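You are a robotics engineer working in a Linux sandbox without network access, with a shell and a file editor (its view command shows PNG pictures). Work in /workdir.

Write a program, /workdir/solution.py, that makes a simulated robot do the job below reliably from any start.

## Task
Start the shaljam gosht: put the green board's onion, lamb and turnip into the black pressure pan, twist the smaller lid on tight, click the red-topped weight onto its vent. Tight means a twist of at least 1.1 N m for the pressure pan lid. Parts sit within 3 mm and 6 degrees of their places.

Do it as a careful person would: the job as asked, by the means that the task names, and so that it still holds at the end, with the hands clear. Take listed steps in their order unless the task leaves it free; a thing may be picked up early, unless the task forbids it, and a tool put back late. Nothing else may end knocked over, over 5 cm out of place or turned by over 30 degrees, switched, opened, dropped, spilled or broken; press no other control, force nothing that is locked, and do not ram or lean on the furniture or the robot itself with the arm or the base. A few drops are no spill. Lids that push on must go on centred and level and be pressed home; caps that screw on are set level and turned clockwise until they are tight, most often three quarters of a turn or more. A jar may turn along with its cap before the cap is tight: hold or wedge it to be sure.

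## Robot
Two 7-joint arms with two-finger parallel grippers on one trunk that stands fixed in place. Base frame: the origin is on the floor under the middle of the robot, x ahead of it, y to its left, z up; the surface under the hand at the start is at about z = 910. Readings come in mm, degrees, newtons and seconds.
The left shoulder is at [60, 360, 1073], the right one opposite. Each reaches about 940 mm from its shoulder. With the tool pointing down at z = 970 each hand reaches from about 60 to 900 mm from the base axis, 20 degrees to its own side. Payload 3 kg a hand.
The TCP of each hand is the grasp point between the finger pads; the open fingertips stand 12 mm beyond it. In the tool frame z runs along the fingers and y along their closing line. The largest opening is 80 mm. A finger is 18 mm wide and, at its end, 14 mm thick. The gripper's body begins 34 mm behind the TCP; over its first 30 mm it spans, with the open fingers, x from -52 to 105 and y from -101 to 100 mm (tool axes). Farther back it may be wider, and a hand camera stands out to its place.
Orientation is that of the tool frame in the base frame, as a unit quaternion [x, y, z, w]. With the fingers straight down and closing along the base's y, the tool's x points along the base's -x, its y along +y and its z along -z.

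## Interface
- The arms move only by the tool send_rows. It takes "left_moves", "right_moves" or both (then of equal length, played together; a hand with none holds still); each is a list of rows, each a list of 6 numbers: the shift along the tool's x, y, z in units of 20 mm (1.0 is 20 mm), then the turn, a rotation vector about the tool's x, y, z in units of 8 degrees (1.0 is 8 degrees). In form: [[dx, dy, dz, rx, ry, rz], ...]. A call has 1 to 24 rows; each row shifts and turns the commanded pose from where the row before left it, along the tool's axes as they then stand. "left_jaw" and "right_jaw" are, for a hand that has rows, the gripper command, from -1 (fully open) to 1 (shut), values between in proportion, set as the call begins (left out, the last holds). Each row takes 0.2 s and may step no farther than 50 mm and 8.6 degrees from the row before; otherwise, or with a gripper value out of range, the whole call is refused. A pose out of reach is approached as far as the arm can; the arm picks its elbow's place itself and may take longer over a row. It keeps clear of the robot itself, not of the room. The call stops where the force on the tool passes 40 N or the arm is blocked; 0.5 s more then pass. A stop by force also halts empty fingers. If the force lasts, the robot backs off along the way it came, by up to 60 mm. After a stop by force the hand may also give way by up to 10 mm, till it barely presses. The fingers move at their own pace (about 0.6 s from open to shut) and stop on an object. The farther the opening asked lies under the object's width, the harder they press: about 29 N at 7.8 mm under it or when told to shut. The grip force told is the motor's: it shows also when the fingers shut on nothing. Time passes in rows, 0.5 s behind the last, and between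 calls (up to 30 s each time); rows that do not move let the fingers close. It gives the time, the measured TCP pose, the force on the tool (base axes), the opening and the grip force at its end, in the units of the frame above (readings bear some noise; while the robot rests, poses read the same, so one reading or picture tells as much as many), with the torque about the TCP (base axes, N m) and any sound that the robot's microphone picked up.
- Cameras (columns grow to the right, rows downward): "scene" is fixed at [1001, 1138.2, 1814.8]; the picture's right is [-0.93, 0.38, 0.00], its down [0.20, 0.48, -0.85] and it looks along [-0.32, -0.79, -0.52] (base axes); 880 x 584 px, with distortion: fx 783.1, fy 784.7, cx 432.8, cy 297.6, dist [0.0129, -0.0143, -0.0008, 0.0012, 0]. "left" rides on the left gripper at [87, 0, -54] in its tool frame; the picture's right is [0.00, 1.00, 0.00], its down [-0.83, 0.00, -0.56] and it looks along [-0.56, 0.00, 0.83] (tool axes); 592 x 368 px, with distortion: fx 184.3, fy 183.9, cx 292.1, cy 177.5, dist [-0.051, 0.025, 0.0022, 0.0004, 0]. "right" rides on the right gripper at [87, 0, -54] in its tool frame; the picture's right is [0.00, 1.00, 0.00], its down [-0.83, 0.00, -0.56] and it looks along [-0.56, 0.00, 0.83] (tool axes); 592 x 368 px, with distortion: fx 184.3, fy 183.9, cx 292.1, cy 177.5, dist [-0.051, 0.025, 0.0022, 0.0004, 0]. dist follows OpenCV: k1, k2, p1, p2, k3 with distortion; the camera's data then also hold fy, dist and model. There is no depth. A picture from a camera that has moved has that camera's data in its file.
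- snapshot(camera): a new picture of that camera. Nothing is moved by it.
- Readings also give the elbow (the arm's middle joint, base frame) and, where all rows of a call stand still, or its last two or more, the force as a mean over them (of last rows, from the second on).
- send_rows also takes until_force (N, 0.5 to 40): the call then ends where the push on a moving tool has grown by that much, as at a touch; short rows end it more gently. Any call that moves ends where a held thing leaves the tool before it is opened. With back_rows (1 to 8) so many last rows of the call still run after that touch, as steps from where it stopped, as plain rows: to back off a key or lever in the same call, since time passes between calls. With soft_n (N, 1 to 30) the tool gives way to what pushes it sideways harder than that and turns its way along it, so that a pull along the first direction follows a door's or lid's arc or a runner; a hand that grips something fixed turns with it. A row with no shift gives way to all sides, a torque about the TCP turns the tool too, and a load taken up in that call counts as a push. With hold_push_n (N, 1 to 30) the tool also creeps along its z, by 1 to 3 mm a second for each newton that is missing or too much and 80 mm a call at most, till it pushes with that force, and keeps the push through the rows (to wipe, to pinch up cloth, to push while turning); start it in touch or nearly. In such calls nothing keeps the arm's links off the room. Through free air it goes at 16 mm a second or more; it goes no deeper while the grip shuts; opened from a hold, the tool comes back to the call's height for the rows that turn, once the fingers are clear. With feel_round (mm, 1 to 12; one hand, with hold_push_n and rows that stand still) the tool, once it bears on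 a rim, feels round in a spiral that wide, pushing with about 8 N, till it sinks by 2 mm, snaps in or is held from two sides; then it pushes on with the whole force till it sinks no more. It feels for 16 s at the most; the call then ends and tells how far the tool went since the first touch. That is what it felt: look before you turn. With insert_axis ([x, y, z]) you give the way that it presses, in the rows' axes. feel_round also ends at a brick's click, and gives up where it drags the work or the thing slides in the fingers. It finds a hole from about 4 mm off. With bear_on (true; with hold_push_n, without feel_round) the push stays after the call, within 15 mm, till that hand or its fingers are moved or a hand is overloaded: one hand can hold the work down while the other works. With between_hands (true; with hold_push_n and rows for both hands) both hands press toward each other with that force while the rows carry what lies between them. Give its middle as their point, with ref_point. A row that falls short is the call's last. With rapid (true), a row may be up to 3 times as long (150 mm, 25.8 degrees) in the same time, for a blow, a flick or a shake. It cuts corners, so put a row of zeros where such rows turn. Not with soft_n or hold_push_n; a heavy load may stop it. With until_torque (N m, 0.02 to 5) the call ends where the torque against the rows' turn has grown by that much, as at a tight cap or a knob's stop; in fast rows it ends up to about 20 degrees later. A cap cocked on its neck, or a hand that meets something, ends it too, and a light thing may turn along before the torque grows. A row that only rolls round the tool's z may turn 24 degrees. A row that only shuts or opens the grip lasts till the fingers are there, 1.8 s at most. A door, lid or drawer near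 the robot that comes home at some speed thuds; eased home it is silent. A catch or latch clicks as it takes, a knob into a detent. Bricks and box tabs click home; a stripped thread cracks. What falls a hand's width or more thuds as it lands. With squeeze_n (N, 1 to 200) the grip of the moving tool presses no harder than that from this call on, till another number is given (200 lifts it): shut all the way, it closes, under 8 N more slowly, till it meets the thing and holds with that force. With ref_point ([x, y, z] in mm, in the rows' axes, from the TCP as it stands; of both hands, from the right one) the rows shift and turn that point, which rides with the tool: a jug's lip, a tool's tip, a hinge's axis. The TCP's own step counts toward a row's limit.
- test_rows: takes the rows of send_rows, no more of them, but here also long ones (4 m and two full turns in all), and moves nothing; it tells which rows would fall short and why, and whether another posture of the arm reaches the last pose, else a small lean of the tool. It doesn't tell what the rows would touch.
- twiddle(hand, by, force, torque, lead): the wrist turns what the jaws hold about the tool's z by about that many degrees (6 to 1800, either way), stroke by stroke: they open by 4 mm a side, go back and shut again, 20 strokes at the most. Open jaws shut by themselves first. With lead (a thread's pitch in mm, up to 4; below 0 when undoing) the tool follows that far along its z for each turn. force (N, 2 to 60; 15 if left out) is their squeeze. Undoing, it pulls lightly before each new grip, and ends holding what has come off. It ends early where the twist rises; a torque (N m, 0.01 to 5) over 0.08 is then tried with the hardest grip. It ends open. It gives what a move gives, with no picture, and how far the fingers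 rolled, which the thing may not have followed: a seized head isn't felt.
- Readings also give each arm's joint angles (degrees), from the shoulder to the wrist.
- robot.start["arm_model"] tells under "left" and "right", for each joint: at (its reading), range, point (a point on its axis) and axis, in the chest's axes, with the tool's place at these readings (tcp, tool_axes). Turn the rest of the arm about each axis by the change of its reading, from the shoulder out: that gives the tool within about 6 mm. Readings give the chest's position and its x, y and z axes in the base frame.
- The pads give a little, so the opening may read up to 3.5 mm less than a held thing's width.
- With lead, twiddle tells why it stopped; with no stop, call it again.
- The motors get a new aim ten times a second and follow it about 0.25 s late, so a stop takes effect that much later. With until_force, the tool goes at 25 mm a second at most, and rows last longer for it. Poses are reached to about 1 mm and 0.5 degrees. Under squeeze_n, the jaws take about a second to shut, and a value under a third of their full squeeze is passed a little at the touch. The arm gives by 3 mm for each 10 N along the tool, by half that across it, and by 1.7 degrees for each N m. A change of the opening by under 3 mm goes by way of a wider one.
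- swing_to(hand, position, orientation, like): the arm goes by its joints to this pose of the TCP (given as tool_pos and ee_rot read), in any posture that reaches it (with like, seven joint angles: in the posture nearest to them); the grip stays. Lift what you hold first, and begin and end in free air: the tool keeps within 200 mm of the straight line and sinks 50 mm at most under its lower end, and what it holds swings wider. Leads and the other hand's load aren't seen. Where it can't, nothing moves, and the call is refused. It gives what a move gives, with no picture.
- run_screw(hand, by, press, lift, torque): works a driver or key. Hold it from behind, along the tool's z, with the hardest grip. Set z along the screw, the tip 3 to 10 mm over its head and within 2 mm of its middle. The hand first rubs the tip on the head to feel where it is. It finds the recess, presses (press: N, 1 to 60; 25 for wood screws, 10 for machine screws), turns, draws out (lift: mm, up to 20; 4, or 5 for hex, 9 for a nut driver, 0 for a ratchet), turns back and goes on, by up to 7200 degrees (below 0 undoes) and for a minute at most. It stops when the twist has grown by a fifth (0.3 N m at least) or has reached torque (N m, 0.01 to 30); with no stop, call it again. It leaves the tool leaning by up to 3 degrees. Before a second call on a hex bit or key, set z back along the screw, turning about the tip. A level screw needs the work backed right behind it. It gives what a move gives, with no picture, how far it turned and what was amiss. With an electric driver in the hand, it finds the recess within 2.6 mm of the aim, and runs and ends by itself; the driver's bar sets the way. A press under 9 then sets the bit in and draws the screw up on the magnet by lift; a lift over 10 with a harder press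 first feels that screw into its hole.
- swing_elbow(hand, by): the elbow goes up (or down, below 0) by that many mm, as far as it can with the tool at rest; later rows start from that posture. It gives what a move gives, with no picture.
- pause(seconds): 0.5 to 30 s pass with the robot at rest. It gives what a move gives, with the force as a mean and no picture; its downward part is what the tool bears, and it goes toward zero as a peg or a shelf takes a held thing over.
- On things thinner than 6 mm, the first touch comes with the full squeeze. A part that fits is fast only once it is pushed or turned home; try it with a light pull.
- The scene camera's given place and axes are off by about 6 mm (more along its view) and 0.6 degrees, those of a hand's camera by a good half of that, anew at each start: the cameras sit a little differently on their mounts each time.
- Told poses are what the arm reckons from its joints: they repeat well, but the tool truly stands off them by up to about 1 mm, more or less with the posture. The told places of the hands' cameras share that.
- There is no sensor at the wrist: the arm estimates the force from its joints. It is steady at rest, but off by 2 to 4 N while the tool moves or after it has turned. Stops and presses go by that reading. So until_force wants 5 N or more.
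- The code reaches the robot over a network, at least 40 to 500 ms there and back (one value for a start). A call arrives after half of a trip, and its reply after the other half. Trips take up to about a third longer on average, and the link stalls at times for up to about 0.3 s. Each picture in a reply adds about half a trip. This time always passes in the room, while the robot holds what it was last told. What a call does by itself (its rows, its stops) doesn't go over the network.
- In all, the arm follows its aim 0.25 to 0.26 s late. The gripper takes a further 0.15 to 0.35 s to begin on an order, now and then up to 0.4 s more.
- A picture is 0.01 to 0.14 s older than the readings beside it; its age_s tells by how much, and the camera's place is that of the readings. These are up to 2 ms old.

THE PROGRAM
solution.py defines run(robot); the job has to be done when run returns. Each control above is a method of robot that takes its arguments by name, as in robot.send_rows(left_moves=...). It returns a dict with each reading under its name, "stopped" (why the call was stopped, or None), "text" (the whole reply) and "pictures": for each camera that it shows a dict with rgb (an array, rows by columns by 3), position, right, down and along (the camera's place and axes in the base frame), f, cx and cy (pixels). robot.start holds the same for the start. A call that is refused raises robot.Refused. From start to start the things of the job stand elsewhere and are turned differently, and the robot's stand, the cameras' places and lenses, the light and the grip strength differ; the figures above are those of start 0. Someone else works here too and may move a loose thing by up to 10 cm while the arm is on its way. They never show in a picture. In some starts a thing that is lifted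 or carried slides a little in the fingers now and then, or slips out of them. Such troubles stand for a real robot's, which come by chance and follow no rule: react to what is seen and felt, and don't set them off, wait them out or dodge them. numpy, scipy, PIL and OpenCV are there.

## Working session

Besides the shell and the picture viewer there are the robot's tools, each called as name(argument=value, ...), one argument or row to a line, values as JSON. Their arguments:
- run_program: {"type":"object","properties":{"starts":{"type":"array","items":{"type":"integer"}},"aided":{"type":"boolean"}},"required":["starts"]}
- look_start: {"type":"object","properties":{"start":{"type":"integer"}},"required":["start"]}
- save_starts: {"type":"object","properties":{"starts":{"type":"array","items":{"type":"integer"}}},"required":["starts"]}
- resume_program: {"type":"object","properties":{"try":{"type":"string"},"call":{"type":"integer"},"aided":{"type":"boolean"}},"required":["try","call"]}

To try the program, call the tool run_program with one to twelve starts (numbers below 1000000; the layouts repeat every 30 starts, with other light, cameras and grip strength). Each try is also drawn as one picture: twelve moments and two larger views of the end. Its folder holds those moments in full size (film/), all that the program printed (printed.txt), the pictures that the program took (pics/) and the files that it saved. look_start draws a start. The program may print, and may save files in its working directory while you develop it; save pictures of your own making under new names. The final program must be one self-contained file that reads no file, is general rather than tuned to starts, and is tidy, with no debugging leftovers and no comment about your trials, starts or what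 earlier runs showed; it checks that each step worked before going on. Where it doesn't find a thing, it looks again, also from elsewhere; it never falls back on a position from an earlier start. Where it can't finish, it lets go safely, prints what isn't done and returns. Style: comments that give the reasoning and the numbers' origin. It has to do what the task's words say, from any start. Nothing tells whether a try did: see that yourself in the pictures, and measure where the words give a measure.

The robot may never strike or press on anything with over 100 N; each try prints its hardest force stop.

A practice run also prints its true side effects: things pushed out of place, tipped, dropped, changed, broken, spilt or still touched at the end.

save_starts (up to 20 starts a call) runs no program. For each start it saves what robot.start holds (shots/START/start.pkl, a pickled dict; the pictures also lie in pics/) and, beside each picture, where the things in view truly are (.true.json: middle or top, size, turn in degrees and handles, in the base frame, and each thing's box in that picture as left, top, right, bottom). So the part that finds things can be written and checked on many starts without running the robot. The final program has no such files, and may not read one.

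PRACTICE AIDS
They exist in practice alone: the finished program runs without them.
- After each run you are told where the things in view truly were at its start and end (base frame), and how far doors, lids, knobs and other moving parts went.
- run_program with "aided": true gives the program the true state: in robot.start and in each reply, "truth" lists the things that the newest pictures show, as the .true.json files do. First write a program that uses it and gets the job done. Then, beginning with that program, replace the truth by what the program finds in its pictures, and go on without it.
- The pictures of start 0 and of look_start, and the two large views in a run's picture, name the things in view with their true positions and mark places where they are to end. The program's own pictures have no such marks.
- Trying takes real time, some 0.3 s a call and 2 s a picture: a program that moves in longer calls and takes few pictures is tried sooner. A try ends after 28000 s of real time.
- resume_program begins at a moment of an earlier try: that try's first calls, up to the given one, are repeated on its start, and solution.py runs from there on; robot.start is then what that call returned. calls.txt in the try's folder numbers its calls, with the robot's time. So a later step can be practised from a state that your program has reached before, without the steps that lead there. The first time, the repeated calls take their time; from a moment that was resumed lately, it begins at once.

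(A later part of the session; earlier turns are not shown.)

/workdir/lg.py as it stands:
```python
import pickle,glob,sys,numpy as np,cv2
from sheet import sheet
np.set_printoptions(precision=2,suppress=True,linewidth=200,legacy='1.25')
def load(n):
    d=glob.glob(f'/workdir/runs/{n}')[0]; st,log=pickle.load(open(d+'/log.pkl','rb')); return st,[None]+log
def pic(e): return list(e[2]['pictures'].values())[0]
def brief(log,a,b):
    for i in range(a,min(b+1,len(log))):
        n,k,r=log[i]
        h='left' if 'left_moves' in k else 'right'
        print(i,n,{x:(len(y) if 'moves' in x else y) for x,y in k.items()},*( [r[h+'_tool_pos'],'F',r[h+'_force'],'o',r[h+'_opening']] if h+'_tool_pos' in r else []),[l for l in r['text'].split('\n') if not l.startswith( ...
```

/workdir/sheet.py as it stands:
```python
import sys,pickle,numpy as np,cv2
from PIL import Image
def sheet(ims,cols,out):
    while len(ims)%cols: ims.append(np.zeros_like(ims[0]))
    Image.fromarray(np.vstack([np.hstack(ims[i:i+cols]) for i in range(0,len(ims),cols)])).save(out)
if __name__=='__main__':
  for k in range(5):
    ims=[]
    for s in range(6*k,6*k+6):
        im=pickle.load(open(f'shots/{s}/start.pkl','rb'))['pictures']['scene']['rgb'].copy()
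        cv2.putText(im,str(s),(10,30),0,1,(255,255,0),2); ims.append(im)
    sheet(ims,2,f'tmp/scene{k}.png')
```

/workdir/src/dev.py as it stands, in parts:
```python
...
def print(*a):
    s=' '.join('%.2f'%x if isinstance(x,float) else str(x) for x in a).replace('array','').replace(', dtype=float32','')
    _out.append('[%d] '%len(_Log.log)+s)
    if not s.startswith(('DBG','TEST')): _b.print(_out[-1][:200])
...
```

run_program(
  starts=[128,132,133,134,135,136,137,138,139,140,141,143],
  aided=true,
)

```text
start 128: the program ran to its end; ended at 475 s after 272 calls; force stops 0; side effects: none; picture: runs/014_start128/film.png
truly, at the start (base frame, mm): black pressure pan middle [600.0, 25.0, 958.0], turned -90.0 degrees; onion wedge middle [475.0, 177.0, 923.0], turned 76.0 degrees; onion wedge middle [602.0, 275.0, 932.0], turned -71.0 degrees; onion wedge middle [465.0, 235.0, 923.0], turned -84.0 degrees; lamb morsel middle [574.0, 459.0, 932.0], turned -153.0 degrees; lamb morsel middle [512.0, 315.0, 932.0], turned -83.0 degrees; lamb morsel middle [531.0, 187.0, 933.0], turned 98.0 degrees; lamb morsel middle [595.0, 221.0, 932.0], turned -85.0 degrees; turnip cube middle [658.0, 437.0, 931.0], turned -146.0 degrees; turnip cube middle [657.0, 353.0, 931.0], turned -97.0 degrees; turnip cube middle [657.0, 287.0, 930.0], turned -82.0 degrees; turnip cube middle [712.0, 187.0, 926.0], turned -62.0 degrees; pressure pan lid middle [555.0, -262.0, 937.0], turned 147.0 degrees; vent weight middle [470.0, -29.0, 926.0], turned 138.0 degrees; green prep board middle [595.0, 320.0, 914.0], turned -90.0 degrees; onion end middle [784.0, 405.0, 929.0], turned 29.0 degrees
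truly, at the end (base frame, mm): black pressure pan middle [595.0, 25.0, 958.0], turned -91.0 degrees; lamb morsel middle [568.0, -16.0, 928.0], turned -136.0 degrees; lamb morsel middle [546.0, 43.0, 928.0], turned -19.0 degrees; lamb morsel middle [549.0, 11.0, 929.0], turned 25.0 degrees; lamb morsel middle [600.0, -22.0, 928.0], turned -78.0 degrees; turnip cube middle [601.0, 13.0, 928.0], turned -119.0 degrees; turnip cube middle [631.0, -9.0, 927.0], turned -132.0 degrees; turnip cube middle [574.0, 29.0, 935.0], turned -132.0 degrees; pressure pan lid middle [595.0, 25.0, 1020.0], turned 89.0 degrees; vent weight middle [540.0, 26.0, 1037.0], turned 114.0 degrees; green prep board middle [595.0, 320.0, 914.0], turned -90.0 degrees; oven mode dial middle [443.0, -430.0, 816.0], turned to 0.0 degrees (shut 0.0, open 270.0); back left knob middle [760.0, -410.0, 930.0], turned to 0.0 degrees (shut 0.0, open 240.0); front left knob middle [760.0, -300.0, 930.0], turned to 0.0 degrees (shut 0.0, open 240.0); onion end middle [784.0, 405.0, 929.0], turned 29.0 degrees; scrap bowl middle [805.0, 405.0, 944.0], turned -90.0 degrees
truly, parts that move: front left knob turns from 0 (shut) to 240 (open) degrees: 0 at the start, 0 to 0 on the way, 0 at the end; whistle weight slides from 0 (shut) to 6 (open) mm: -0 at the start, -0 to -0 on the way, -0 at the end; back left knob turns from 0 (shut) to 240 (open) degrees: 0 at the start, 0 to 0 on the way, 0 at the end; oven mode dial turns from 0 (shut) to 270 (open) degrees: 0 at the start, 0 to 0 on the way, 0 at the end; top pan unit pan drawer slides from 0 (shut) to 475 (open) mm: 0 at the start, 0 to 0 on the way, 0 at the end

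start 132: the program ran to its end; ended at 461 s after 272 calls; force stops 0; side effects: none; picture: runs/014_start132/film.png
truly, at the start (base frame, mm): black pressure pan middle [468.0, -66.0, 958.0], turned -84.0 degrees; onion wedge middle [322.0, 218.0, 923.0], turned 82.0 degrees; onion wedge middle [496.0, 102.0, 932.0], turned -131.0 degrees; onion wedge middle [367.0, 336.0, 932.0], turned 141.0 degrees; lamb morsel middle [437.0, 355.0, 932.0], turned -46.0 degrees; lamb morsel middle [445.0, 254.0, 932.0], turned -89.0 degrees; lamb morsel middle [445.0, 188.0, 933.0], turned -100.0 degrees; lamb morsel middle [445.0, 121.0, 932.0], turned -85.0 degrees; turnip cube middle [554.0, 326.0, 929.0], turned 25.0 degrees; turnip cube middle [507.0, 253.0, 931.0], turned -97.0 degrees; turnip cube middle [507.0, 187.0, 930.0], turned -82.0 degrees; turnip cube middle [376.0, 101.0, 931.0], turned -116.0 degrees; pressure pan lid middle [475.0, -398.0, 937.0], turned 122.0 degrees; vent weight middle [325.0, 0.0, 926.0], turned -135.0 degrees; green prep board middle [445.0, 220.0, 914.0], turned -90.0 degrees; whistle weight middle [745.0, -100.0, 973.0], slid to -0.0 (shut 0.0, open 6.0)
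truly, at the end (base frame, mm): black pressure pan middle [468.0, -66.0, 958.0], turned -84.0 degrees; lamb morsel middle [443.0, -110.0, 928.0], turned -113.0 degrees; lamb morsel middle [422.0, -83.0, 929.0], turned -152.0 degrees; lamb morsel middle [421.0, -53.0, 928.0], turned -1.0 degrees; turnip cube middle [450.0, -39.0, 928.0], turned -73.0 degrees; turnip cube middle [480.0, -69.0, 927.0], turned -91.0 degrees; turnip cube middle [505.0, -97.0, 926.0], turned -43.0 degrees; turnip cube middle [477.0, -113.0, 927.0], turned -174.0 degrees; pressure pan lid middle [468.0, -66.0, 1020.0], turned 90.0 degrees; vent weight middle [413.0, -65.0, 1037.0], turned -136.0 degrees; front left knob middle [610.0, -400.0, 930.0], turned to 0.0 degrees (shut 0.0, open 240.0); back left knob middle [610.0, -510.0, 930.0], turned to 0.0 degrees (shut 0.0, open 240.0); onion end middle [634.0, 305.0, 929.0], turned 29.0 degrees; scrap bowl middle [655.0, 305.0, 944.0], turned -90.0 degrees; onion end middle [655.0, 328.0, 930.0], turned -11.0 degrees; green prep board middle [443.0, 218.0, 914.0], turned -90.0 degrees
truly, parts that move: whistle weight slides from 0 (shut) to 6 (open) mm: -0 at the start, -0 to -0 on the way, -0 at the end; front left knob turns from 0 (shut) to 240 (open) degrees: 0 at the start, 0 to 0 on the way, 0 at the end; back left knob turns from 0 (shut) to 240 (open) degrees: 0 at the start, 0 to 0 on the way, 0 at the end; top pan unit pan drawer slides from 0 (shut) to 475 (open) mm: 0 at the start, 0 to 0 on the way, 0 at the end

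start 133: the program ran to its end; ended at 454 s after 268 calls; force stops 0; side effects: none; picture: runs/014_start133/film.png
truly, at the start (base frame, mm): black pressure pan middle [500.0, 25.0, 958.0], turned -90.0 degrees; onion wedge middle [428.0, 201.0, 932.0], turned 85.0 degrees; onion wedge middle [374.0, 403.0, 923.0], turned -6.0 degrees; onion wedge middle [371.0, 166.0, 923.0], turned -40.0 degrees; lamb morsel middle [412.0, 301.0, 932.0], turned -164.0 degrees; lamb morsel middle [597.0, 242.0, 932.0], turned -11.0 degrees; lamb morsel middle [495.0, 445.0, 933.0], turned -86.0 degrees; lamb morsel middle [500.0, 238.0, 932.0], turned -84.0 degrees; turnip cube middle [591.0, 452.0, 931.0], turned -155.0 degrees; turnip cube middle [560.0, 371.0, 931.0], turned -96.0 degrees; turnip cube middle [561.0, 305.0, 930.0], turned -81.0 degrees; turnip cube middle [425.0, 391.0, 931.0], turned 172.0 degrees; pressure pan lid middle [457.0, -309.0, 937.0], turned 70.0 degrees; vent weight middle [370.0, 80.0, 926.0], turned -33.0 degrees; green prep board middle [498.0, 337.0, 914.0], turned -89.0 degrees; whistle weight middle [795.0, 0.0, 973.0], slid to -0.0 (shut 0.0, open 6.0)
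truly, at the end (base frame, mm): black pressure pan middle [494.0, 24.0, 958.0], turned -91.0 degrees; lamb morsel middle [447.0, 31.0, 934.0], turned 135.0 degrees; lamb morsel middle [524.0, -22.0, 927.0], turned -88.0 degrees; lamb morsel middle [451.0, -17.0, 926.0], turned -176.0 degrees; lamb morsel middle [482.0, -20.0, 926.0], turned -105.0 degrees; turnip cube middle [484.0, 46.0, 952.0], turned -143.0 degrees; turnip cube middle [488.0, 22.0, 928.0], turned -80.0 degrees; pressure pan lid middle [494.0, 24.0, 1020.0], turned 89.0 degrees; vent weight middle [439.0, 25.0, 1037.0], turned -13.0 degrees; green prep board middle [498.0, 337.0, 914.0], turned -89.0 degrees; back left knob middle [660.0, -410.0, 930.0], turned to 0.0 degrees (shut 0.0, open 240.0); onion end middle [684.0, 405.0, 929.0], turned 29.0 degrees; front left knob middle [660.0, -300.0, 930.0], turned to 0.0 degrees (shut 0.0, open 240.0); scrap bowl middle [705.0, 405.0, 944.0], turned -90.0 degrees; onion end middle [705.0, 428.0, 930.0], turned -11.0 degrees; onion end middle [705.0, 381.0, 930.0], turned -90.0 degrees
truly, parts that move: whistle weight slides from 0 (shut) to 6 (open) mm: -0 at the start, -0 to -0 on the way, -0 at the end; front left knob turns from 0 (shut) to 240 (open) degrees: 0 at the start, 0 to 0 on the way, 0 at the end; back left knob turns from 0 (shut) to 240 (open) degrees: 0 at the start, 0 to 0 on the way, 0 at the end; top pan unit pan drawer slides from 0 (shut) to 475 (open) mm: 0 at the start, 0 to 0 on the way, 0 at the end

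start 134: the program ran to its end; ended at 488 s after 273 calls; force stops 0; side effects: none; picture: runs/014_start134/film.png
truly, at the start (base frame, mm): black pressure pan middle [574.0, -109.0, 958.0], turned -89.0 degrees; onion wedge middle [536.0, 284.0, 932.0], turned 120.0 degrees; onion wedge middle [460.0, 241.0, 932.0], turned 101.0 degrees; onion wedge middle [633.0, 336.0, 932.0], turned -179.0 degrees; lamb morsel middle [481.0, 115.0, 932.0], turned 166.0 degrees; lamb morsel middle [535.0, 339.0, 932.0], turned 99.0 degrees; lamb morsel middle [421.0, 139.0, 924.0], turned 138.0 degrees; lamb morsel middle [554.0, 139.0, 932.0], turned -82.0 degrees; turnip cube middle [427.0, 350.0, 927.0], turned -8.0 degrees; turnip cube middle [609.0, 273.0, 931.0], turned -94.0 degrees; turnip cube middle [612.0, 208.0, 930.0], turned -79.0 degrees; turnip cube middle [670.0, 143.0, 926.0], turned -7.0 degrees; pressure pan lid middle [562.0, -373.0, 937.0], turned 10.0 degrees; vent weight middle [433.0, -171.0, 926.0], turned -89.0 degrees; green prep board middle [549.0, 237.0, 914.0], turned -87.0 degrees; front left knob middle [710.0, -400.0, 930.0], turned to 0.0 degrees (shut 0.0, open 240.0)
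truly, at the end (base frame, mm): black pressure pan middle [574.0, -108.0, 958.0], turned -90.0 degrees; lamb morsel middle [524.0, -112.0, 927.0], turned 141.0 degrees; lamb morsel middle [533.0, -157.0, 928.0], turned -1.0 degrees; lamb morsel middle [576.0, -154.0, 926.0], turned -103.0 degrees; turnip cube middle [619.0, -148.0, 928.0], turned -97.0 degrees; turnip cube middle [594.0, -110.0, 953.0], turned -81.0 degrees; turnip cube middle [559.0, -113.0, 929.0], turned 10.0 degrees; pressure pan lid middle [574.0, -108.0, 1020.0], turned 89.0 degrees; vent weight middle [519.0, -107.0, 1037.0], turned -87.0 degrees; green prep board middle [549.0, 237.0, 914.0], turned -87.0 degrees; front left knob middle [710.0, -400.0, 930.0], turned to 0.0 degrees (shut 0.0, open 240.0); back left knob middle [710.0, -510.0, 930.0], turned to 0.0 degrees (shut 0.0, open 240.0); onion end middle [734.0, 305.0, 929.0], turned 29.0 degrees; scrap bowl middle [755.0, 305.0, 944.0], turned -90.0 degrees; oven mode dial middle [393.0, -530.0, 816.0], turned to 0.0 degrees (shut 0.0, open 270.0); onion end middle [755.0, 328.0, 930.0], turned -11.0 degrees
truly, parts that move: front left knob turns from 0 (shut) to 240 (open) degrees: 0 at the start, 0 to 0 on the way, 0 at the end; whistle weight slides from 0 (shut) to 6 (open) mm: -0 at the start, -0 to -0 on the way, -0 at the end; back left knob turns from 0 (shut) to 240 (open) degrees: 0 at the start, 0 to 0 on the way, 0 at the end; top pan unit pan drawer slides from 0 (shut) to 475 (open) mm: 0 at the start, 0 to 0 on the way, 0 at the end; oven mode dial turns from 0 (shut) to 270 (open) degrees: 0 at the start, 0 to 0 on the way, 0 at the end

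start 135: the program ran to its end; ended at 550 s after 298 calls; force stops 0; side effects: none; picture: runs/014_start135/film.png
truly, at the start (base frame, mm): black pressure pan middle [600.0, -75.0, 958.0], turned -90.0 degrees; onion wedge middle [706.0, 136.0, 929.0], turned 120.0 degrees; onion wedge middle [709.0, 194.0, 928.0], turned -124.0 degrees; onion wedge middle [538.0, 111.0, 932.0], turned 78.0 degrees; lamb morsel middle [481.0, 196.0, 928.0], turned 16.0 degrees; lamb morsel middle [547.0, 350.0, 932.0], turned -12.0 degrees; lamb morsel middle [467.0, 45.0, 924.0], turned 4.0 degrees; lamb morsel middle [595.0, 121.0, 932.0], turned -85.0 degrees; turnip cube middle [668.0, 346.0, 931.0], turned -156.0 degrees; turnip cube middle [657.0, 253.0, 931.0], turned -97.0 degrees; turnip cube middle [657.0, 187.0, 930.0], turned -82.0 degrees; turnip cube middle [562.0, 196.0, 931.0], turned -17.0 degrees; pressure pan lid middle [550.0, -378.0, 937.0], turned -12.0 degrees; vent weight middle [529.0, -229.0, 926.0], turned -164.0 degrees; green prep board middle [595.0, 220.0, 914.0], turned -90.0 degrees; front left knob middle [760.0, -400.0, 930.0], turned to 0.0 degrees (shut 0.0, open 240.0)
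truly, at the end (base frame, mm): black pressure pan middle [595.0, -74.0, 958.0], turned -91.0 degrees; lamb morsel middle [531.0, -64.0, 928.0], turned -22.0 degrees; lamb morsel middle [546.0, -92.0, 928.0], turned 23.0 degrees; lamb morsel middle [571.0, -115.0, 928.0], turned -110.0 degrees; turnip cube middle [566.0, -72.0, 930.0], turned 18.0 degrees; turnip cube middle [609.0, -76.0, 927.0], turned -97.0 degrees; turnip cube middle [636.0, -117.0, 928.0], turned -94.0 degrees; turnip cube middle [600.0, -127.0, 927.0], turned -79.0 degrees; pressure pan lid middle [595.0, -74.0, 1020.0], turned 88.0 degrees; vent weight middle [540.0, -73.0, 1037.0], turned 117.0 degrees; green prep board middle [595.0, 220.0, 914.0], turned -90.0 degrees; front left knob middle [760.0, -400.0, 930.0], turned to 0.0 degrees (shut 0.0, open 240.0); oven mode dial middle [443.0, -530.0, 816.0], turned to 0.0 degrees (shut 0.0, open 270.0); back left knob middle [760.0, -510.0, 930.0], turned to 0.0 degrees (shut 0.0, open 240.0); onion end middle [784.0, 305.0, 929.0], turned 29.0 degrees
truly, parts that move: front left knob turns from 0 (shut) to 240 (open) degrees: 0 at the start, 0 to 0 on the way, 0 at the end; whistle weight slides from 0 (shut) to 6 (open) mm: -0 at the start, -0 to -0 on the way, -0 at the end; back left knob turns from 0 (shut) to 240 (open) degrees: 0 at the start, 0 to 0 on the way, 0 at the end; oven mode dial turns from 0 (shut) to 270 (open) degrees: 0 at the start, 0 to 0 on the way, 0 at the end; top pan unit pan drawer slides from 0 (shut) to 475 (open) mm: 0 at the start, 0 to 0 on the way, 0 at the end
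[222] Looking again: the jaws did not close on the lid's bar

start 136: the program ran to its end; ended at 527 s after 273 calls; force stops 0; side effects: none; picture: runs/014_start136/film.png
truly, at the start (base frame, mm): black pressure pan middle [480.0, 38.0, 958.0], turned -90.0 degrees; onion wedge middle [562.0, 266.0, 923.0], turned 79.0 degrees; onion wedge middle [575.0, 439.0, 923.0], turned 102.0 degrees; onion wedge middle [526.0, 217.0, 932.0], turned -138.0 degrees; lamb morsel middle [445.0, 419.0, 932.0], turned -82.0 degrees; lamb morsel middle [432.0, 325.0, 932.0], turned -73.0 degrees; lamb morsel middle [437.0, 270.0, 933.0], turned 89.0 degrees; lamb morsel middle [445.0, 221.0, 932.0], turned -85.0 degrees; turnip cube middle [378.0, 422.0, 931.0], turned 117.0 degrees; turnip cube middle [507.0, 353.0, 931.0], turned -97.0 degrees; turnip cube middle [507.0, 287.0, 930.0], turned -82.0 degrees; turnip cube middle [331.0, 219.0, 927.0], turned -55.0 degrees; pressure pan lid middle [423.0, -244.0, 937.0], turned -41.0 degrees; vent weight middle [340.0, 88.0, 926.0], turned 23.0 degrees; green prep board middle [445.0, 320.0, 914.0], turned -90.0 degrees; whistle weight middle [745.0, 0.0, 973.0], slid to -0.0 (shut 0.0, open 6.0)
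truly, at the end (base frame, mm): black pressure pan middle [479.0, 38.0, 958.0], turned -90.0 degrees; onion wedge middle [490.0, 84.0, 953.0], turned -95.0 degrees; onion wedge middle [463.0, 48.0, 928.0], turned 89.0 degrees; lamb morsel middle [455.0, -4.0, 928.0], turned -110.0 degrees; lamb morsel middle [431.0, 55.0, 929.0], turned -19.0 degrees; lamb morsel middle [434.0, 23.0, 928.0], turned -155.0 degrees; turnip cube middle [514.0, -11.0, 928.0], turned -166.0 degrees; turnip cube middle [527.0, 35.0, 927.0], turned -92.0 degrees; turnip cube middle [500.0, 35.0, 926.0], turned -95.0 degrees; turnip cube middle [487.0, -22.0, 927.0], turned -163.0 degrees; pressure pan lid middle [479.0, 38.0, 1020.0], turned -90.0 degrees; vent weight middle [534.0, 38.0, 1037.0], turned 111.0 degrees; green prep board middle [445.0, 320.0, 914.0], turned -90.0 degrees; back left knob middle [610.0, -410.0, 930.0], turned to 0.0 degrees (shut 0.0, open 240.0); onion end middle [634.0, 404.0, 928.0], turned 29.0 degrees; scrap bowl middle [655.0, 405.0, 944.0], turned -90.0 degrees
truly, parts that move: whistle weight slides from 0 (shut) to 6 (open) mm: -0 at the start, -0 to -0 on the way, -0 at the end; front left knob turns from 0 (shut) to 240 (open) degrees: 0 at the start, 0 to 0 on the way, 0 at the end; back left knob turns from 0 (shut) to 240 (open) degrees: 0 at the start, 0 to 0 on the way, 0 at the end; top pan unit pan drawer slides from 0 (shut) to 475 (open) mm: 0 at the start, 0 to 0 on the way, 0 at the end; oven mode dial turns from 0 (shut) to 270 (open) degrees: 0 at the start, 0 to 0 on the way, 0 at the end

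start 137: the program ran to its end; ended at 493 s after 276 calls; force stops 0; side effects: none; picture: runs/014_start137/film.png
truly, at the start (base frame, mm): black pressure pan middle [526.0, -26.0, 958.0], turned -86.0 degrees; onion wedge middle [547.0, 135.0, 932.0], turned -9.0 degrees; onion wedge middle [375.0, 397.0, 923.0], turned 45.0 degrees; onion wedge middle [482.0, 288.0, 932.0], turned -174.0 degrees; lamb morsel middle [609.0, 142.0, 928.0], turned -87.0 degrees; lamb morsel middle [563.0, 370.0, 932.0], turned -79.0 degrees; lamb morsel middle [419.0, 301.0, 933.0], turned 6.0 degrees; lamb morsel middle [495.0, 171.0, 932.0], turned -85.0 degrees; turnip cube middle [368.0, 232.0, 922.0], turned 83.0 degrees; turnip cube middle [557.0, 303.0, 931.0], turned -97.0 degrees; turnip cube middle [557.0, 237.0, 930.0], turned -82.0 degrees; turnip cube middle [375.0, -57.0, 922.0], turned -3.0 degrees; pressure pan lid middle [512.0, -377.0, 937.0], turned -120.0 degrees; vent weight middle [414.0, -205.0, 926.0], turned -71.0 degrees; green prep board middle [495.0, 270.0, 914.0], turned -90.0 degrees; onion end middle [684.0, 355.0, 929.0], turned 29.0 degrees
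truly, at the end (base frame, mm): black pressure pan middle [523.0, -26.0, 958.0], turned -86.0 degrees; lamb morsel middle [529.0, -76.0, 928.0], turned -88.0 degrees; lamb morsel middle [497.0, -68.0, 928.0], turned -152.0 degrees; lamb morsel middle [477.0, -10.0, 929.0], turned -7.0 degrees; lamb morsel middle [477.0, -43.0, 928.0], turned -154.0 degrees; turnip cube middle [561.0, -58.0, 927.0], turned 46.0 degrees; turnip cube middle [517.0, -12.0, 954.0], turned -82.0 degrees; turnip cube middle [528.0, -45.0, 929.0], turned 21.0 degrees; pressure pan lid middle [523.0, -26.0, 1020.0], turned -91.0 degrees; vent weight middle [578.0, -27.0, 1037.0], turned 20.0 degrees; green prep board middle [495.0, 270.0, 914.0], turned -90.0 degrees; back left knob middle [660.0, -460.0, 930.0], turned to 0.0 degrees (shut 0.0, open 240.0); front left knob middle [660.0, -350.0, 930.0], turned to 0.0 degrees (shut 0.0, open 240.0); onion end middle [684.0, 355.0, 929.0], turned 29.0 degrees; scrap bowl middle [705.0, 355.0, 944.0], turned -90.0 degrees; onion end middle [705.0, 378.0, 930.0], turned -11.0 degrees
truly, parts that move: front left knob turns from 0 (shut) to 240 (open) degrees: 0 at the start, 0 to 0 on the way, 0 at the end; whistle weight slides from 0 (shut) to 6 (open) mm: -0 at the start, -0 to -0 on the way, -0 at the end; back left knob turns from 0 (shut) to 240 (open) degrees: 0 at the start, 0 to 0 on the way, 0 at the end; top pan unit pan drawer slides from 0 (shut) to 475 (open) mm: 0 at the start, 0 to 0 on the way, 0 at the end; oven mode dial turns from 0 (shut) to 270 (open) degrees: 0 at the start, 0 to 0 on the way, 0 at the end

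start 138: the program ran to its end; ended at 476 s after 274 calls; force stops 0; side effects: none; picture: runs/014_start138/film.png
truly, at the start (base frame, mm): black pressure pan middle [614.0, -137.0, 958.0], turned -86.0 degrees; onion wedge middle [530.0, 288.0, 932.0], turned 75.0 degrees; onion wedge middle [510.0, 225.0, 932.0], turned -35.0 degrees; onion wedge middle [531.0, 41.0, 932.0], turned -91.0 degrees; lamb morsel middle [603.0, 278.0, 932.0], turned -83.0 degrees; lamb morsel middle [470.0, 156.0, 923.0], turned -13.0 degrees; lamb morsel middle [559.0, 180.0, 933.0], turned 177.0 degrees; lamb morsel middle [599.0, 80.0, 932.0], turned -86.0 degrees; turnip cube middle [604.0, 150.0, 931.0], turned -101.0 degrees; turnip cube middle [664.0, 210.0, 931.0], turned -98.0 degrees; turnip cube middle [663.0, 145.0, 930.0], turned -83.0 degrees; turnip cube middle [711.0, 57.0, 926.0], turned 89.0 degrees; pressure pan lid middle [587.0, -478.0, 937.0], turned 10.0 degrees; vent weight middle [540.0, -303.0, 926.0], turned 56.0 degrees; green prep board middle [601.0, 179.0, 914.0], turned -91.0 degrees; onion end middle [784.0, 255.0, 929.0], turned 29.0 degrees
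truly, at the end (base frame, mm): black pressure pan middle [610.0, -136.0, 958.0], turned -86.0 degrees; lamb morsel middle [610.0, -194.0, 928.0], turned 105.0 degrees; lamb morsel middle [563.0, -152.0, 929.0], turned -162.0 degrees; lamb morsel middle [585.0, -175.0, 928.0], turned -116.0 degrees; turnip cube middle [646.0, -168.0, 927.0], turned -126.0 degrees; turnip cube middle [588.0, -122.0, 929.0], turned -110.0 degrees; turnip cube middle [622.0, -136.0, 926.0], turned -88.0 degrees; pressure pan lid middle [610.0, -136.0, 1020.0], turned 89.0 degrees; vent weight middle [555.0, -135.0, 1037.0], turned 32.0 degrees; green prep board middle [601.0, 179.0, 914.0], turned -91.0 degrees; front left knob middle [760.0, -450.0, 930.0], turned to 0.0 degrees (shut 0.0, open 240.0); oven mode dial middle [443.0, -580.0, 816.0], turned to 0.0 degrees (shut 0.0, open 270.0); back left knob middle [760.0, -560.0, 930.0], turned to 0.0 degrees (shut 0.0, open 240.0)
truly, parts that move: front left knob turns from 0 (shut) to 240 (open) degrees: 0 at the start, 0 to 0 on the way, 0 at the end; whistle weight slides from 0 (shut) to 6 (open) mm: -0 at the start, -0 to -0 on the way, -0 at the end; back left knob turns from 0 (shut) to 240 (open) degrees: 0 at the start, 0 to 0 on the way, 0 at the end; top pan unit pan drawer slides from 0 (shut) to 475 (open) mm: 0 at the start, 0 to 0 on the way, 0 at the end; oven mode dial turns from 0 (shut) to 270 (open) degrees: 0 at the start, 0 to 0 on the way, 0 at the end

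start 139: the program ran to its end; ended at 567 s after 310 calls; force stops 0; side effects: none; picture: runs/014_start139/film.png
truly, at the start (base frame, mm): black pressure pan middle [600.0, -25.0, 958.0], turned -90.0 degrees; onion wedge middle [533.0, 336.0, 932.0], turned -87.0 degrees; onion wedge middle [483.0, 299.0, 929.0], turned 53.0 degrees; onion wedge middle [528.0, 104.0, 924.0], turned 102.0 degrees; lamb morsel middle [574.0, 388.0, 932.0], turned 146.0 degrees; lamb morsel middle [475.0, 222.0, 923.0], turned 80.0 degrees; lamb morsel middle [479.0, 357.0, 929.0], turned 166.0 degrees; lamb morsel middle [595.0, 171.0, 932.0], turned -85.0 degrees; turnip cube middle [657.0, 369.0, 931.0], turned -102.0 degrees; turnip cube middle [657.0, 303.0, 931.0], turned -97.0 degrees; turnip cube middle [657.0, 237.0, 930.0], turned -82.0 degrees; turnip cube middle [673.0, 140.0, 931.0], turned 25.0 degrees; pressure pan lid middle [587.0, -329.0, 937.0], turned -168.0 degrees; vent weight middle [555.0, -180.0, 926.0], turned 79.0 degrees; green prep board middle [595.0, 270.0, 914.0], turned -90.0 degrees; onion end middle [784.0, 355.0, 929.0], turned 29.0 degrees
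truly, at the end (base frame, mm): black pressure pan middle [601.0, -24.0, 958.0], turned -91.0 degrees; onion wedge middle [581.0, -56.0, 929.0], turned 54.0 degrees; lamb morsel middle [556.0, -7.0, 928.0], turned 168.0 degrees; lamb morsel middle [556.0, -39.0, 928.0], turned -159.0 degrees; turnip cube middle [616.0, -24.0, 927.0], turned -92.0 degrees; turnip cube middle [634.0, -54.0, 953.0], turned -35.0 degrees; turnip cube middle [583.0, -13.0, 928.0], turned -89.0 degrees; pressure pan lid middle [601.0, -24.0, 1020.0], turned -90.0 degrees; vent weight middle [656.0, -24.0, 1037.0], turned 132.0 degrees; green prep board middle [595.0, 271.0, 914.0], turned -90.0 degrees; oven mode dial middle [443.0, -480.0, 816.0], turned to 0.0 degrees (shut 0.0, open 270.0); back left knob middle [760.0, -460.0, 930.0], turned to 0.0 degrees (shut 0.0, open 240.0); front left knob middle [760.0, -350.0, 930.0], turned to 0.0 degrees (shut 0.0, open 240.0); onion end middle [784.0, 355.0, 929.0], turned 29.0 degrees; scrap bowl middle [805.0, 355.0, 944.0], turned -90.0 degrees; onion end middle [805.0, 378.0, 930.0], turned -11.0 degrees
truly, parts that move: front left knob turns from 0 (shut) to 240 (open) degrees: 0 at the start, 0 to 0 on the way, 0 at the end; whistle weight slides from 0 (shut) to 6 (open) mm: -0 at the start, -0 to -0 on the way, -0 at the end; back left knob turns from 0 (shut) to 240 (open) degrees: 0 at the start, 0 to 0 on the way, 0 at the end; oven mode dial turns from 0 (shut) to 270 (open) degrees: 0 at the start, 0 to 0 on the way, 0 at the end
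[74] Looking again: a finger met something on the way down

start 140: the program ran to its end; ended at 477 s after 277 calls; force stops 0; side effects: none; picture: runs/014_start140/film.png
truly, at the start (base frame, mm): black pressure pan middle [505.0, -46.0, 958.0], turned -91.0 degrees; onion wedge middle [408.0, 164.0, 932.0], turned 175.0 degrees; onion wedge middle [512.0, 246.0, 932.0], turned -103.0 degrees; onion wedge middle [375.0, 47.0, 923.0], turned -99.0 degrees; lamb morsel middle [431.0, 311.0, 932.0], turned 45.0 degrees; lamb morsel middle [392.0, 236.0, 928.0], turned 49.0 degrees; lamb morsel middle [419.0, 395.0, 933.0], turned -149.0 degrees; lamb morsel middle [507.0, 174.0, 932.0], turned -87.0 degrees; turnip cube middle [618.0, 128.0, 927.0], turned 77.0 degrees; turnip cube middle [572.0, 304.0, 931.0], turned -98.0 degrees; turnip cube middle [570.0, 239.0, 930.0], turned -83.0 degrees; turnip cube middle [497.0, 395.0, 931.0], turned 153.0 degrees; pressure pan lid middle [488.0, -350.0, 937.0], turned -105.0 degrees; vent weight middle [372.0, -13.0, 926.0], turned -154.0 degrees; scrap bowl middle [705.0, 355.0, 944.0], turned -90.0 degrees; onion end middle [684.0, 355.0, 929.0], turned 29.0 degrees
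truly, at the end (base frame, mm): black pressure pan middle [504.0, -46.0, 958.0], turned -91.0 degrees; lamb morsel middle [475.0, -40.0, 928.0], turned -101.0 degrees; lamb morsel middle [443.0, -79.0, 926.0], turned 165.0 degrees; lamb morsel middle [482.0, -89.0, 928.0], turned -119.0 degrees; turnip cube middle [506.0, -52.0, 929.0], turned -123.0 degrees; turnip cube middle [551.0, -91.0, 928.0], turned -143.0 degrees; turnip cube middle [514.0, -94.0, 927.0], turned 13.0 degrees; pressure pan lid middle [504.0, -46.0, 1020.0], turned -91.0 degrees; vent weight middle [559.0, -46.0, 1037.0], turned -52.0 degrees; green prep board middle [509.0, 273.0, 914.0], turned -91.0 degrees; back left knob middle [660.0, -460.0, 930.0], turned to 0.0 degrees (shut 0.0, open 240.0); front left knob middle [660.0, -350.0, 930.0], turned to 0.0 degrees (shut 0.0, open 240.0); onion end middle [684.0, 355.0, 929.0], turned 29.0 degrees; scrap bowl middle [705.0, 355.0, 944.0], turned -90.0 degrees; onion end middle [705.0, 378.0, 930.0], turned -11.0 degrees; onion end middle [705.0, 331.0, 930.0], turned -90.0 degrees
truly, parts that move: front left knob turns from 0 (shut) to 240 (open) degrees: 0 at the start, 0 to 0 on the way, 0 at the end; whistle weight slides from 0 (shut) to 6 (open) mm: -0 at the start, -0 to -0 on the way, -0 at the end; back left knob turns from 0 (shut) to 240 (open) degrees: 0 at the start, 0 to 0 on the way, 0 at the end; top pan unit pan drawer slides from 0 (shut) to 475 (open) mm: 0 at the start, 0 to 0 on the way, 0 at the end

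start 141: the program ran to its end; ended at 471 s after 273 calls; force stops 0; side effects: none; picture: runs/014_start141/film.png
truly, at the start (base frame, mm): black pressure pan middle [605.0, -120.0, 958.0], turned -92.0 degrees; onion wedge middle [537.0, 69.0, 932.0], turned -164.0 degrees; onion wedge middle [506.0, 182.0, 932.0], turned -98.0 degrees; onion wedge middle [478.0, 271.0, 927.0], turned 77.0 degrees; lamb morsel middle [595.0, 269.0, 932.0], turned -82.0 degrees; lamb morsel middle [715.0, 125.0, 923.0], turned -90.0 degrees; lamb morsel middle [562.0, 131.0, 933.0], turned -151.0 degrees; lamb morsel middle [595.0, 71.0, 932.0], turned -85.0 degrees; turnip cube middle [675.0, 308.0, 931.0], turned 145.0 degrees; turnip cube middle [657.0, 203.0, 931.0], turned -97.0 degrees; turnip cube middle [657.0, 137.0, 930.0], turned -82.0 degrees; turnip cube middle [657.0, 71.0, 931.0], turned -95.0 degrees; pressure pan lid middle [601.0, -394.0, 937.0], turned -78.0 degrees; vent weight middle [471.0, -197.0, 926.0], turned -66.0 degrees; green prep board middle [595.0, 170.0, 914.0], turned -90.0 degrees; scrap bowl middle [805.0, 255.0, 944.0], turned -90.0 degrees
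truly, at the end (base frame, mm): black pressure pan middle [604.0, -117.0, 958.0], turned -92.0 degrees; lamb morsel middle [571.0, -157.0, 927.0], turned -157.0 degrees; lamb morsel middle [624.0, -126.0, 928.0], turned 59.0 degrees; lamb morsel middle [554.0, -119.0, 926.0], turned -158.0 degrees; lamb morsel middle [611.0, -178.0, 926.0], turned -134.0 degrees; turnip cube middle [585.0, -110.0, 928.0], turned 120.0 degrees; turnip cube middle [646.0, -150.0, 927.0], turned -127.0 degrees; turnip cube middle [624.0, -106.0, 940.0], turned -55.0 degrees; pressure pan lid middle [604.0, -117.0, 1020.0], turned -91.0 degrees; vent weight middle [659.0, -118.0, 1037.0], turned 23.0 degrees; green prep board middle [595.0, 170.0, 914.0], turned -90.0 degrees; front left knob middle [760.0, -450.0, 930.0], turned to 0.0 degrees (shut 0.0, open 240.0); oven mode dial middle [443.0, -580.0, 816.0], turned to 0.0 degrees (shut 0.0, open 270.0); back left knob middle [760.0, -560.0, 930.0], turned to 0.0 degrees (shut 0.0, open 240.0)
truly, parts that move: front left knob turns from 0 (shut) to 240 (open) degrees: 0 at the start, 0 to 0 on the way, 0 at the end; whistle weight slides from 0 (shut) to 6 (open) mm: -0 at the start, -0 to -0 on the way, -0 at the end; back left knob turns from 0 (shut) to 240 (open) degrees: 0 at the start, 0 to 0 on the way, 0 at the end; top pan unit pan drawer slides from 0 (shut) to 475 (open) mm: 0 at the start, 0 to 0 on the way, 0 at the end; oven mode dial turns from 0 (shut) to 270 (open) degrees: 0 at the start, 0 to 0 on the way, 0 at the end

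start 143: the program ran to its end; ended at 494 s after 279 calls; force stops 0; side effects: none; picture: runs/014_start143/film.png
truly, at the start (base frame, mm): black pressure pan middle [658.0, -122.0, 958.0], turned -91.0 degrees; onion wedge middle [648.0, 96.0, 932.0], turned 97.0 degrees; onion wedge middle [644.0, 264.0, 932.0], turned -104.0 degrees; onion wedge middle [519.0, 39.0, 923.0], turned 50.0 degrees; lamb morsel middle [520.0, 265.0, 923.0], turned 12.0 degrees; lamb morsel middle [583.0, 132.0, 932.0], turned -103.0 degrees; lamb morsel middle [761.0, 141.0, 924.0], turned 2.0 degrees; lamb morsel middle [520.0, -60.0, 923.0], turned -26.0 degrees; turnip cube middle [743.0, 310.0, 931.0], turned -47.0 degrees; turnip cube middle [707.0, 202.0, 931.0], turned -97.0 degrees; turnip cube middle [707.0, 137.0, 930.0], turned -82.0 degrees; turnip cube middle [739.0, 75.0, 931.0], turned 47.0 degrees; pressure pan lid middle [650.0, -406.0, 937.0], turned 18.0 degrees; vent weight middle [519.0, -196.0, 926.0], turned 2.0 degrees; green prep board middle [645.0, 170.0, 914.0], turned -90.0 degrees; onion end middle [834.0, 255.0, 929.0], turned 29.0 degrees
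truly, at the end (base frame, mm): black pressure pan middle [699.0, -156.0, 958.0], turned -95.0 degrees; lamb morsel middle [658.0, -203.0, 927.0], turned -155.0 degrees; lamb morsel middle [693.0, -181.0, 929.0], turned -37.0 degrees; lamb morsel middle [649.0, -150.0, 927.0], turned -19.0 degrees; turnip cube middle [687.0, -149.0, 928.0], turned 64.0 degrees; turnip cube middle [733.0, -185.0, 927.0], turned 112.0 degrees; turnip cube middle [740.0, -210.0, 928.0], turned -158.0 degrees; turnip cube middle [712.0, -162.0, 929.0], turned 55.0 degrees; pressure pan lid middle [699.0, -156.0, 1020.0], turned 88.0 degrees; vent weight middle [644.0, -155.0, 1037.0], turned 2.0 degrees; green prep board middle [645.0, 170.0, 914.0], turned -90.0 degrees; oven mode dial middle [493.0, -580.0, 816.0], turned to 0.0 degrees (shut 0.0, open 270.0); front left knob middle [810.0, -450.0, 930.0], turned to 0.0 degrees (shut 0.0, open 240.0)
truly, parts that move: front left knob turns from 0 (shut) to 240 (open) degrees: 0 at the start, 0 to 0 on the way, 0 at the end; whistle weight slides from 0 (shut) to 6 (open) mm: -0 at the start, -0 to -0 on the way, -0 at the end; back left knob turns from 0 (shut) to 240 (open) degrees: 0 at the start, 0 to 0 on the way, 0 at the end; oven mode dial turns from 0 (shut) to 270 (open) degrees: 0 at the start, 0 to 0 on the way, 0 at the end; top pan unit pan drawer slides from 0 (shut) to 475 (open) mm: 0 at the start, 0 to 0 on the way, 0 at the end
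```

```bash
cd /workdir; cp core.py core_v1.py; python tr.py '014*' | cut -c1-170 | awk '!(/SLIDE pressure pan lid/ && /z 102[01]/)'
```

```text
014_start128
   79 SLIDE turnip cube [ 1.5 -1.4  0.1] tilt 24 24 z 1000.0
014_start132
   161 SLIDE turnip cube [ 2.6 -0.4  0.8] tilt 0 2 z 1040.0
014_start133
014_start134
   63 SLIDE onion wedge [ 1.8 -0.4  0.7] tilt 0 12 z 1041.0
014_start135
   175 SLIDE turnip cube [0.4 0.1 3.5] tilt 0 0 z 1039.0
   216 MOVED pressure pan lid [ 550. -378.  937.] (214)-> [ 567. -442.  938.] tilt 1 L [599.0, 37.0, 978.0] R [548.9, -378.0, 998.2]
   217 MOVED pressure pan lid [ 567. -442.  938.] (216)-> [ 573. -464.  937.] tilt 0 L [599.0, 37.0, 978.0] R [548.8, -378.1, 999.2]
014_start136
   91 SLIDE lamb morsel [-0.8 -0.1  2.5] tilt 0 3 z 1042.0
014_start137
   271 SLIDE vent weight [0.1 0.7 0.6] tilt 0 2 z 1037.0
014_start138
   133 SLIDE lamb morsel [0.3 1.4 8.5] tilt 1 14 z 1036.0
014_start139
014_start140
014_start141
   107 SLIDE lamb morsel [ 1.9 -0.6  0.9] tilt 1 1 z 1006.0
014_start143
   153 SLIDE turnip cube [ 0.1  1.8 -0.7] tilt 0 30 z 991.0
   166 SLIDE turnip cube [1.2 1.3 0.4] tilt 7 37 z 1022.0
```

```bash
cd /workdir && cat > tk.py <<'E'
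from lg import *
st,log=load(sys.argv[1]); name=sys.argv[2]; last=None
a,b=(int(x) for x in sys.argv[3:5]) if len(sys.argv)>3 else (1,len(log)-1)
for i in range(a,b+1):
    r=log[i][2]
    for t in r.get('truth',[]):
        if t['name']==name and 'left_tool_pos' in r:
            v=np.array(t['centre']+[t['yaw'],t['tilt']])
            if last is None or np.abs(v-last).max()>1.5: print(i,v,'L',r['left_tool_pos'],r['left_force'],'R',r['right_tool_pos'],r['right_opening']); last=v
E
python tk.py 014_start143 'black pressure pan'; grep -v "lumps\|twist" runs/014_start143/dbg.txt | cut -c1-150 | sed -n '5,32p'
```

```text
1 [ 658. -122.  958.  -91.    0.] L [552.3, 228.8, 1288.0] [2.5, -0.6, -1.2] R [605.2, -280.8, 1206.3] 80.0
9 [ 701. -159.  958.  -93.    0.] L [552.1, 228.8, 1287.8] [1.2, -0.4, -1.0] R [739.2, -272.2, 1039.1] 80.0
232 [ 704. -160.  958.  -92.    0.] L [708.0, -48.8, 977.1] [2.2, -0.4, -0.3] R [703.0, -159.9, 1040.0] 22.1
243 [ 702. -160.  958.  -94.    0.] L [708.9, -48.5, 977.1] [5.8, -2.0, -0.2] R [702.3, -159.7, 1037.8] 26.6
249 [ 702. -158.  958.  -94.    0.] L [709.7, -47.6, 977.1] [7.4, -0.4, -0.7] R [701.7, -160.6, 1037.3] 32.8
252 [ 700. -156.  958.  -96.    0.] L [711.6, -46.5, 976.9] [12.9, -0.5, -1.5] R [700.2, -160.1, 1037.3] 38.2
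253 [ 699. -154.  958.  -97.    0.] L [712.8, -45.8, 977.2] [15.8, -0.2, -1.5] R [699.1, -159.4, 1037.2] 40.5
254 [ 701. -156.  958.  -96.    0.] L [711.0, -46.5, 976.9] [8.5, 1.4, -1.6] R [700.4, -160.5, 1037.2] 40.2
256 [ 699. -156.  958.  -95.    0.] L [708.6, -47.0, 977.2] [1.5, 2.5, -0.1] R [702.5, -159.8, 1095.5] 64.5
[26] DBG bystander [ 890. -470.] 0.39
[33] DBG piece [519.93  39.18] 836.48 1264.00 Pose(position=([519.93,  39.18, 926.  ]), yaw=47.08849819222959, pitch=0) 28.06 26.10
[37] DBG rim [-2.62  0.15] 88.17 0.35
[49] DBG piece [644.6  264.27] 882.56 1116.00 Pose(position=([644.6 , 264.27, 934.  ]), yaw=76.68904943983023, pitch=0) 29.17 25.90
[52] DBG rim [-3.32 -0.64] 87.48 0.40
[63] DBG piece [649.11  97.1 ] 915.20 1148.00 Pose(position=([649.11,  97.1 , 934.  ]), yaw=-82.06175253089415, pitch=0) 29.98 27.20
[66] DBG rim [-1.06  2.65] 86.63 0.39
[77] DBG piece [520.83 266.32] 693.12 884.00 Pose(position=([520.83, 266.32, 926.  ]), yaw=10.49447230422686, pitch=0) 28.84 25.90
[80] DBG rim [-4.96  2.69] 85.20 0.34
[91] DBG piece [521.08 -59.35] 716.80 796.00 Pose(position=([521.08, -59.35, 926.  ]), yaw=-44.29880237059899, pitch=0) 27.19 26.60
[94] DBG rim [-3.18 -0.16] 87.31 0.37
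[105] DBG piece [583.97 131.72] 597.12 672.00 Pose(position=([583.97, 131.72, 934.  ]), yaw=-97.55510406913666, pitch=0) 23.95 25.10
[108] DBG rim [-2.66  0.52] 88.59 0.57
[119] DBG piece [762.92 142.45] 657.28 872.00 Pose(position=([762.92, 142.45, 934.  ]), yaw=12.793437041503182, pitch=0) 27.98 23.40
[122] DBG rim [-2.86  0.88] 88.47 0.66
[133] DBG piece [707.89 137.6 ] 780.80 1088.00 Pose(position=([707.89, 137.6 , 934.  ]), yaw=-80.95650108673516, pitch=0) 28.50 26.20
[136] DBG rim [-2.78  0.31] 88.08 0.44
[147] DBG piece [707.25 203.39] 816.64 1184.00 Pose(position=([707.25, 203.39, 934.  ]), yaw=-3.6127077415700057, pitch=0) 29.45 27.40
[151] DBG rim [-2.86  0.07] 88.29 0.39
[162] DBG piece [743.75 310.21] 790.40 1288.00 Pose(position=([743.75, 310.21, 935.61]), yaw=-46.174129518823406, pitch=-12) 28.26 26.70
[165] DBG rim [-2.41  0.04] 88.17 0.39
[177] DBG piece [739.36  75.53] 804.48 1024.00 Pose(position=([739.36,  75.53, 934.  ]), yaw=47.26929571424489, pitch=0) 28.80 27.00
[180] DBG rim [-2.83  0.63] 88.54 0.59
[188] DBG overview [646. 172.] [ 702.5 -160. ] 0.50 [ 652.5 -407.5] 0.91
[210] DBG bystander [852.5 255. ] 0.73
[210] DBG bystander [ 890. -470.] 0.37
[213] DBG pan [ 702.61 -160.33] 0.74 88.42 0.88
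[217] DBG pan [ 703.37 -160.44] 0.72 88.45 0.87
```

```bash
cd /workdir && python - <<'E'
from lg import *
import re,os
for p in sorted(glob.glob('runs/014*')):
    n=os.path.basename(p); st,log=load(n); t=open(p+'/dbg.txt').read()
    out=[]
    for i,a,tq,o in re.findall(r'\[(\d+)\] DBG twist (\S+) (\S+) (\S+)',t):
        r=log[int(i)][2]; T={x['name']:x for x in r['truth']}
        rel=(T['pressure pan lid']['yaw']-T['black pressure pan']['yaw'])
        if not out: 
            T0={x['name']:x for x in log[int(i)-2][2]['truth']}; rel0=T0['pressure pan lid']['yaw']-T0['black pressure pan']['yaw']
        out.append('%d:%.1f/%.0f'%((rel0-rel)%360,float(tq),float(o)))
    print(n[-3:],'F%.0f'%r['right_gripper_force'],' '.join(out[2:]))
E
grep -h "DBG seat\|DBG vent \[\|DBG pressed" runs/014*/dbg.txt | cut -d' ' -f3- | paste - - - | cut -c1-170
```

```text
128 F40 67:0.3/22 71:0.3/22 75:0.6/22 78:0.7/22 82:0.9/22 85:1.1/22 87:1.1/22 90:1.2/22 90:1.2/24 91:1.4/25 91:1.7/26 91:1.7/28 90:1.9/29 90:2.1/31
132 F41 67:0.2/22 71:0.4/22 75:0.6/22 78:0.8/22 82:0.9/22 84:1.0/22 88:1.1/22 90:1.2/23 90:1.3/24 90:1.5/25 90:1.7/27 90:1.6/28 90:2.1/30
133 F44 67:0.2/22 71:0.3/22 74:0.5/22 78:0.8/22 81:0.9/22 85:1.2/22 89:1.2/22 91:1.2/22 91:1.4/23 91:1.6/25 91:1.7/26 91:2.1/28
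134 F26 67:0.3/22 71:0.1/22 73:0.5/22 75:0.7/22 77:0.7/23 78:0.7/24 79:0.7/25 81:0.7/26 83:0.6/27 85:0.9/28 88:0.8/28 89:0.8/29 89:1.1/31 89:1.5/33 89:1.5/35 89:1.8/37 89:2.1/39
135 F31 67:0.2/22 70:0.4/22 73:0.6/22 77:0.6/22 80:0.9/22 82:0.9/23 83:0.8/24 85:1.0/24 89:1.0/25 90:0.9/26 91:1.2/27 90:1.4/28 90:1.5/30 90:1.8/32 91:1.9/34 91:2.3/35
136 F44 67:0.3/22 71:0.6/22 75:0.5/22 78:0.8/22 82:1.0/22 85:1.0/22 89:1.1/22 89:1.1/23 89:1.3/24 90:1.5/25 90:1.6/27 90:1.8/28 89:2.2/30
137 F22 67:0.4/22 71:0.7/22 74:0.8/22 75:0.8/23 77:1.0/24 77:1.0/25 79:0.9/26 80:1.2/27 82:1.2/28 84:1.2/28 86:1.2/29 90:1.3/29 90:1.7/31 91:1.7/33 90:2.0/35 90:2.2/36
138 F25 67:0.2/22 71:0.4/22 74:0.6/22 76:0.7/23 78:0.8/24 79:0.8/24 80:0.9/25 82:1.1/26 83:1.0/27 84:1.1/28 88:1.2/28 90:1.1/29 90:1.4/31 91:1.6/32 91:1.5/35 90:2.0/37
139 F43 66:0.4/22 70:0.7/22 74:0.8/22 77:0.7/22 81:0.9/22 83:1.0/22 86:0.9/23 89:1.0/23 89:1.1/24 89:1.3/25 89:1.8/27 89:1.6/28 89:1.8/30 89:1.9/32 89:2.2/34
140 F30 68:0.2/22 71:0.4/22 75:0.5/22 78:0.7/22 80:0.9/23 81:1.0/24 83:1.1/24 84:1.1/25 87:1.1/25 91:1.2/26 90:1.4/27 90:1.4/29 90:1.6/31 91:1.6/32 90:2.1/34
141 F33 66:0.4/22 70:0.2/22 74:0.6/22 77:0.7/22 80:0.9/22 82:0.9/23 83:1.0/24 86:1.0/24 89:1.0/24 89:1.1/26 89:1.1/27 89:1.5/29 89:1.4/30 89:1.6/32 90:2.1/34
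143 F22 67:0.2/22 70:0.5/22 74:0.6/22 75:0.6/23 76:0.8/24 78:0.7/25 79:0.8/26 80:0.8/27 81:0.9/28 83:1.0/28 86:1.1/29 89:1.0/29 90:1.2/31 90:1.3/33 90:1.5/35 90:1.7/37 90:2.0/38 90:2.1/40
seat [-0.44 -0.94  1.  ]	vent [ 1.16 -0.23 -0.3 ] ['snap'] [ 0.2 -0.3  0.3]	pressed [ 1.06 -0.23 -0.4 ] ['snap'] [ 1.  -2.6  8.4]
seat [0.03 0.07 1.6 ]	vent [ 0.39  0.03 -0.2 ] ['snap'] [-1.1  0.  -0.2]	pressed [ 0.29  0.13 -0.2 ] ['snap'] [-2.3 -2.   8.3]
seat [ 0.2  -0.76  0.8 ]	vent [ 1.05  0.51 -0.3 ] ['snap'] [0.1 0.7 0.9]	pressed [ 1.05  0.61 -0.4 ] ['snap'] [-0.5 -1.9  9.4]
seat [-0.68  0.6   1.4 ]	vent [-0.06  0.45 -0.4 ] ['snap'] [ 1.6 -1.   1.3]	pressed [-0.06  0.45 -0.4 ] ['snap'] [1.6 0.9 7.6]
seat [ 0.61 -0.16  1.5 ]	vent [-0.15  0.74 -0.2 ] ['snap'] [-1.5 -1.4 -0.2]	pressed [-0.15  0.74 -0.3 ] ['snap'] [-3.7 -1.9  9.3]
seat [-0.07  1.05  2.1 ]	vent [-0.31  0.63 -0.3 ] ['snap'] [-0.1  2.1  0.7]	pressed [-0.21  0.63 -0.3 ] ['snap'] [-4.2  3.7 10.4]
seat [ 0.26 -0.28  2.  ]	vent [ 0.49 -0.92 -0.4 ] ['snap'] [-0.1 -1.  -1.8]	pressed [ 0.49 -0.92 -0.5 ] ['snap'] [-1.1 -4.4  9.3]
seat [ 0.16 -0.65  2.1 ]	vent [-0.52 -0.22 -0.2 ] ['snap'] [ 0.5 -0.5  2.8]	pressed [-0.52 -0.22 -0.3 ] ['snap'] [-1.8 -1.7 10.8]
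seat [-0.39  0.62  1.8 ]	vent [-0.3   0.17 14.3 ] [] [-1.   0.1  0.1]	pressed [-0.7   0.77 -0.4 ] ['snap'] [-1.7  0.5  9.2]
seat [-0.2   0.56  1.5 ]	vent [ 0.18 -0.62 15.4 ] [] [ 0.9 -0.3  1. ]	pressed [-1.02  1.98 -0.4 ] ['snap'] [-1.3  0.1  8.6]
seat [-0.45 -0.16  1.7 ]	vent [-1.33 -0.35 -0.1 ] ['snap'] [-1.4 -0.4 -0.7]	pressed [-1.13 -0.25 -0.2 ] ['snap'] [-7.7 -3.6 11.2]
seat [-0.37  0.54  2.  ]	vent [0.05 0.25 0.  ] ['snap'] [-0.8  0.6  1.7]	pressed [0.05 0.25 0.  ] ['snap'] [-3.   0.4 10.8]
```

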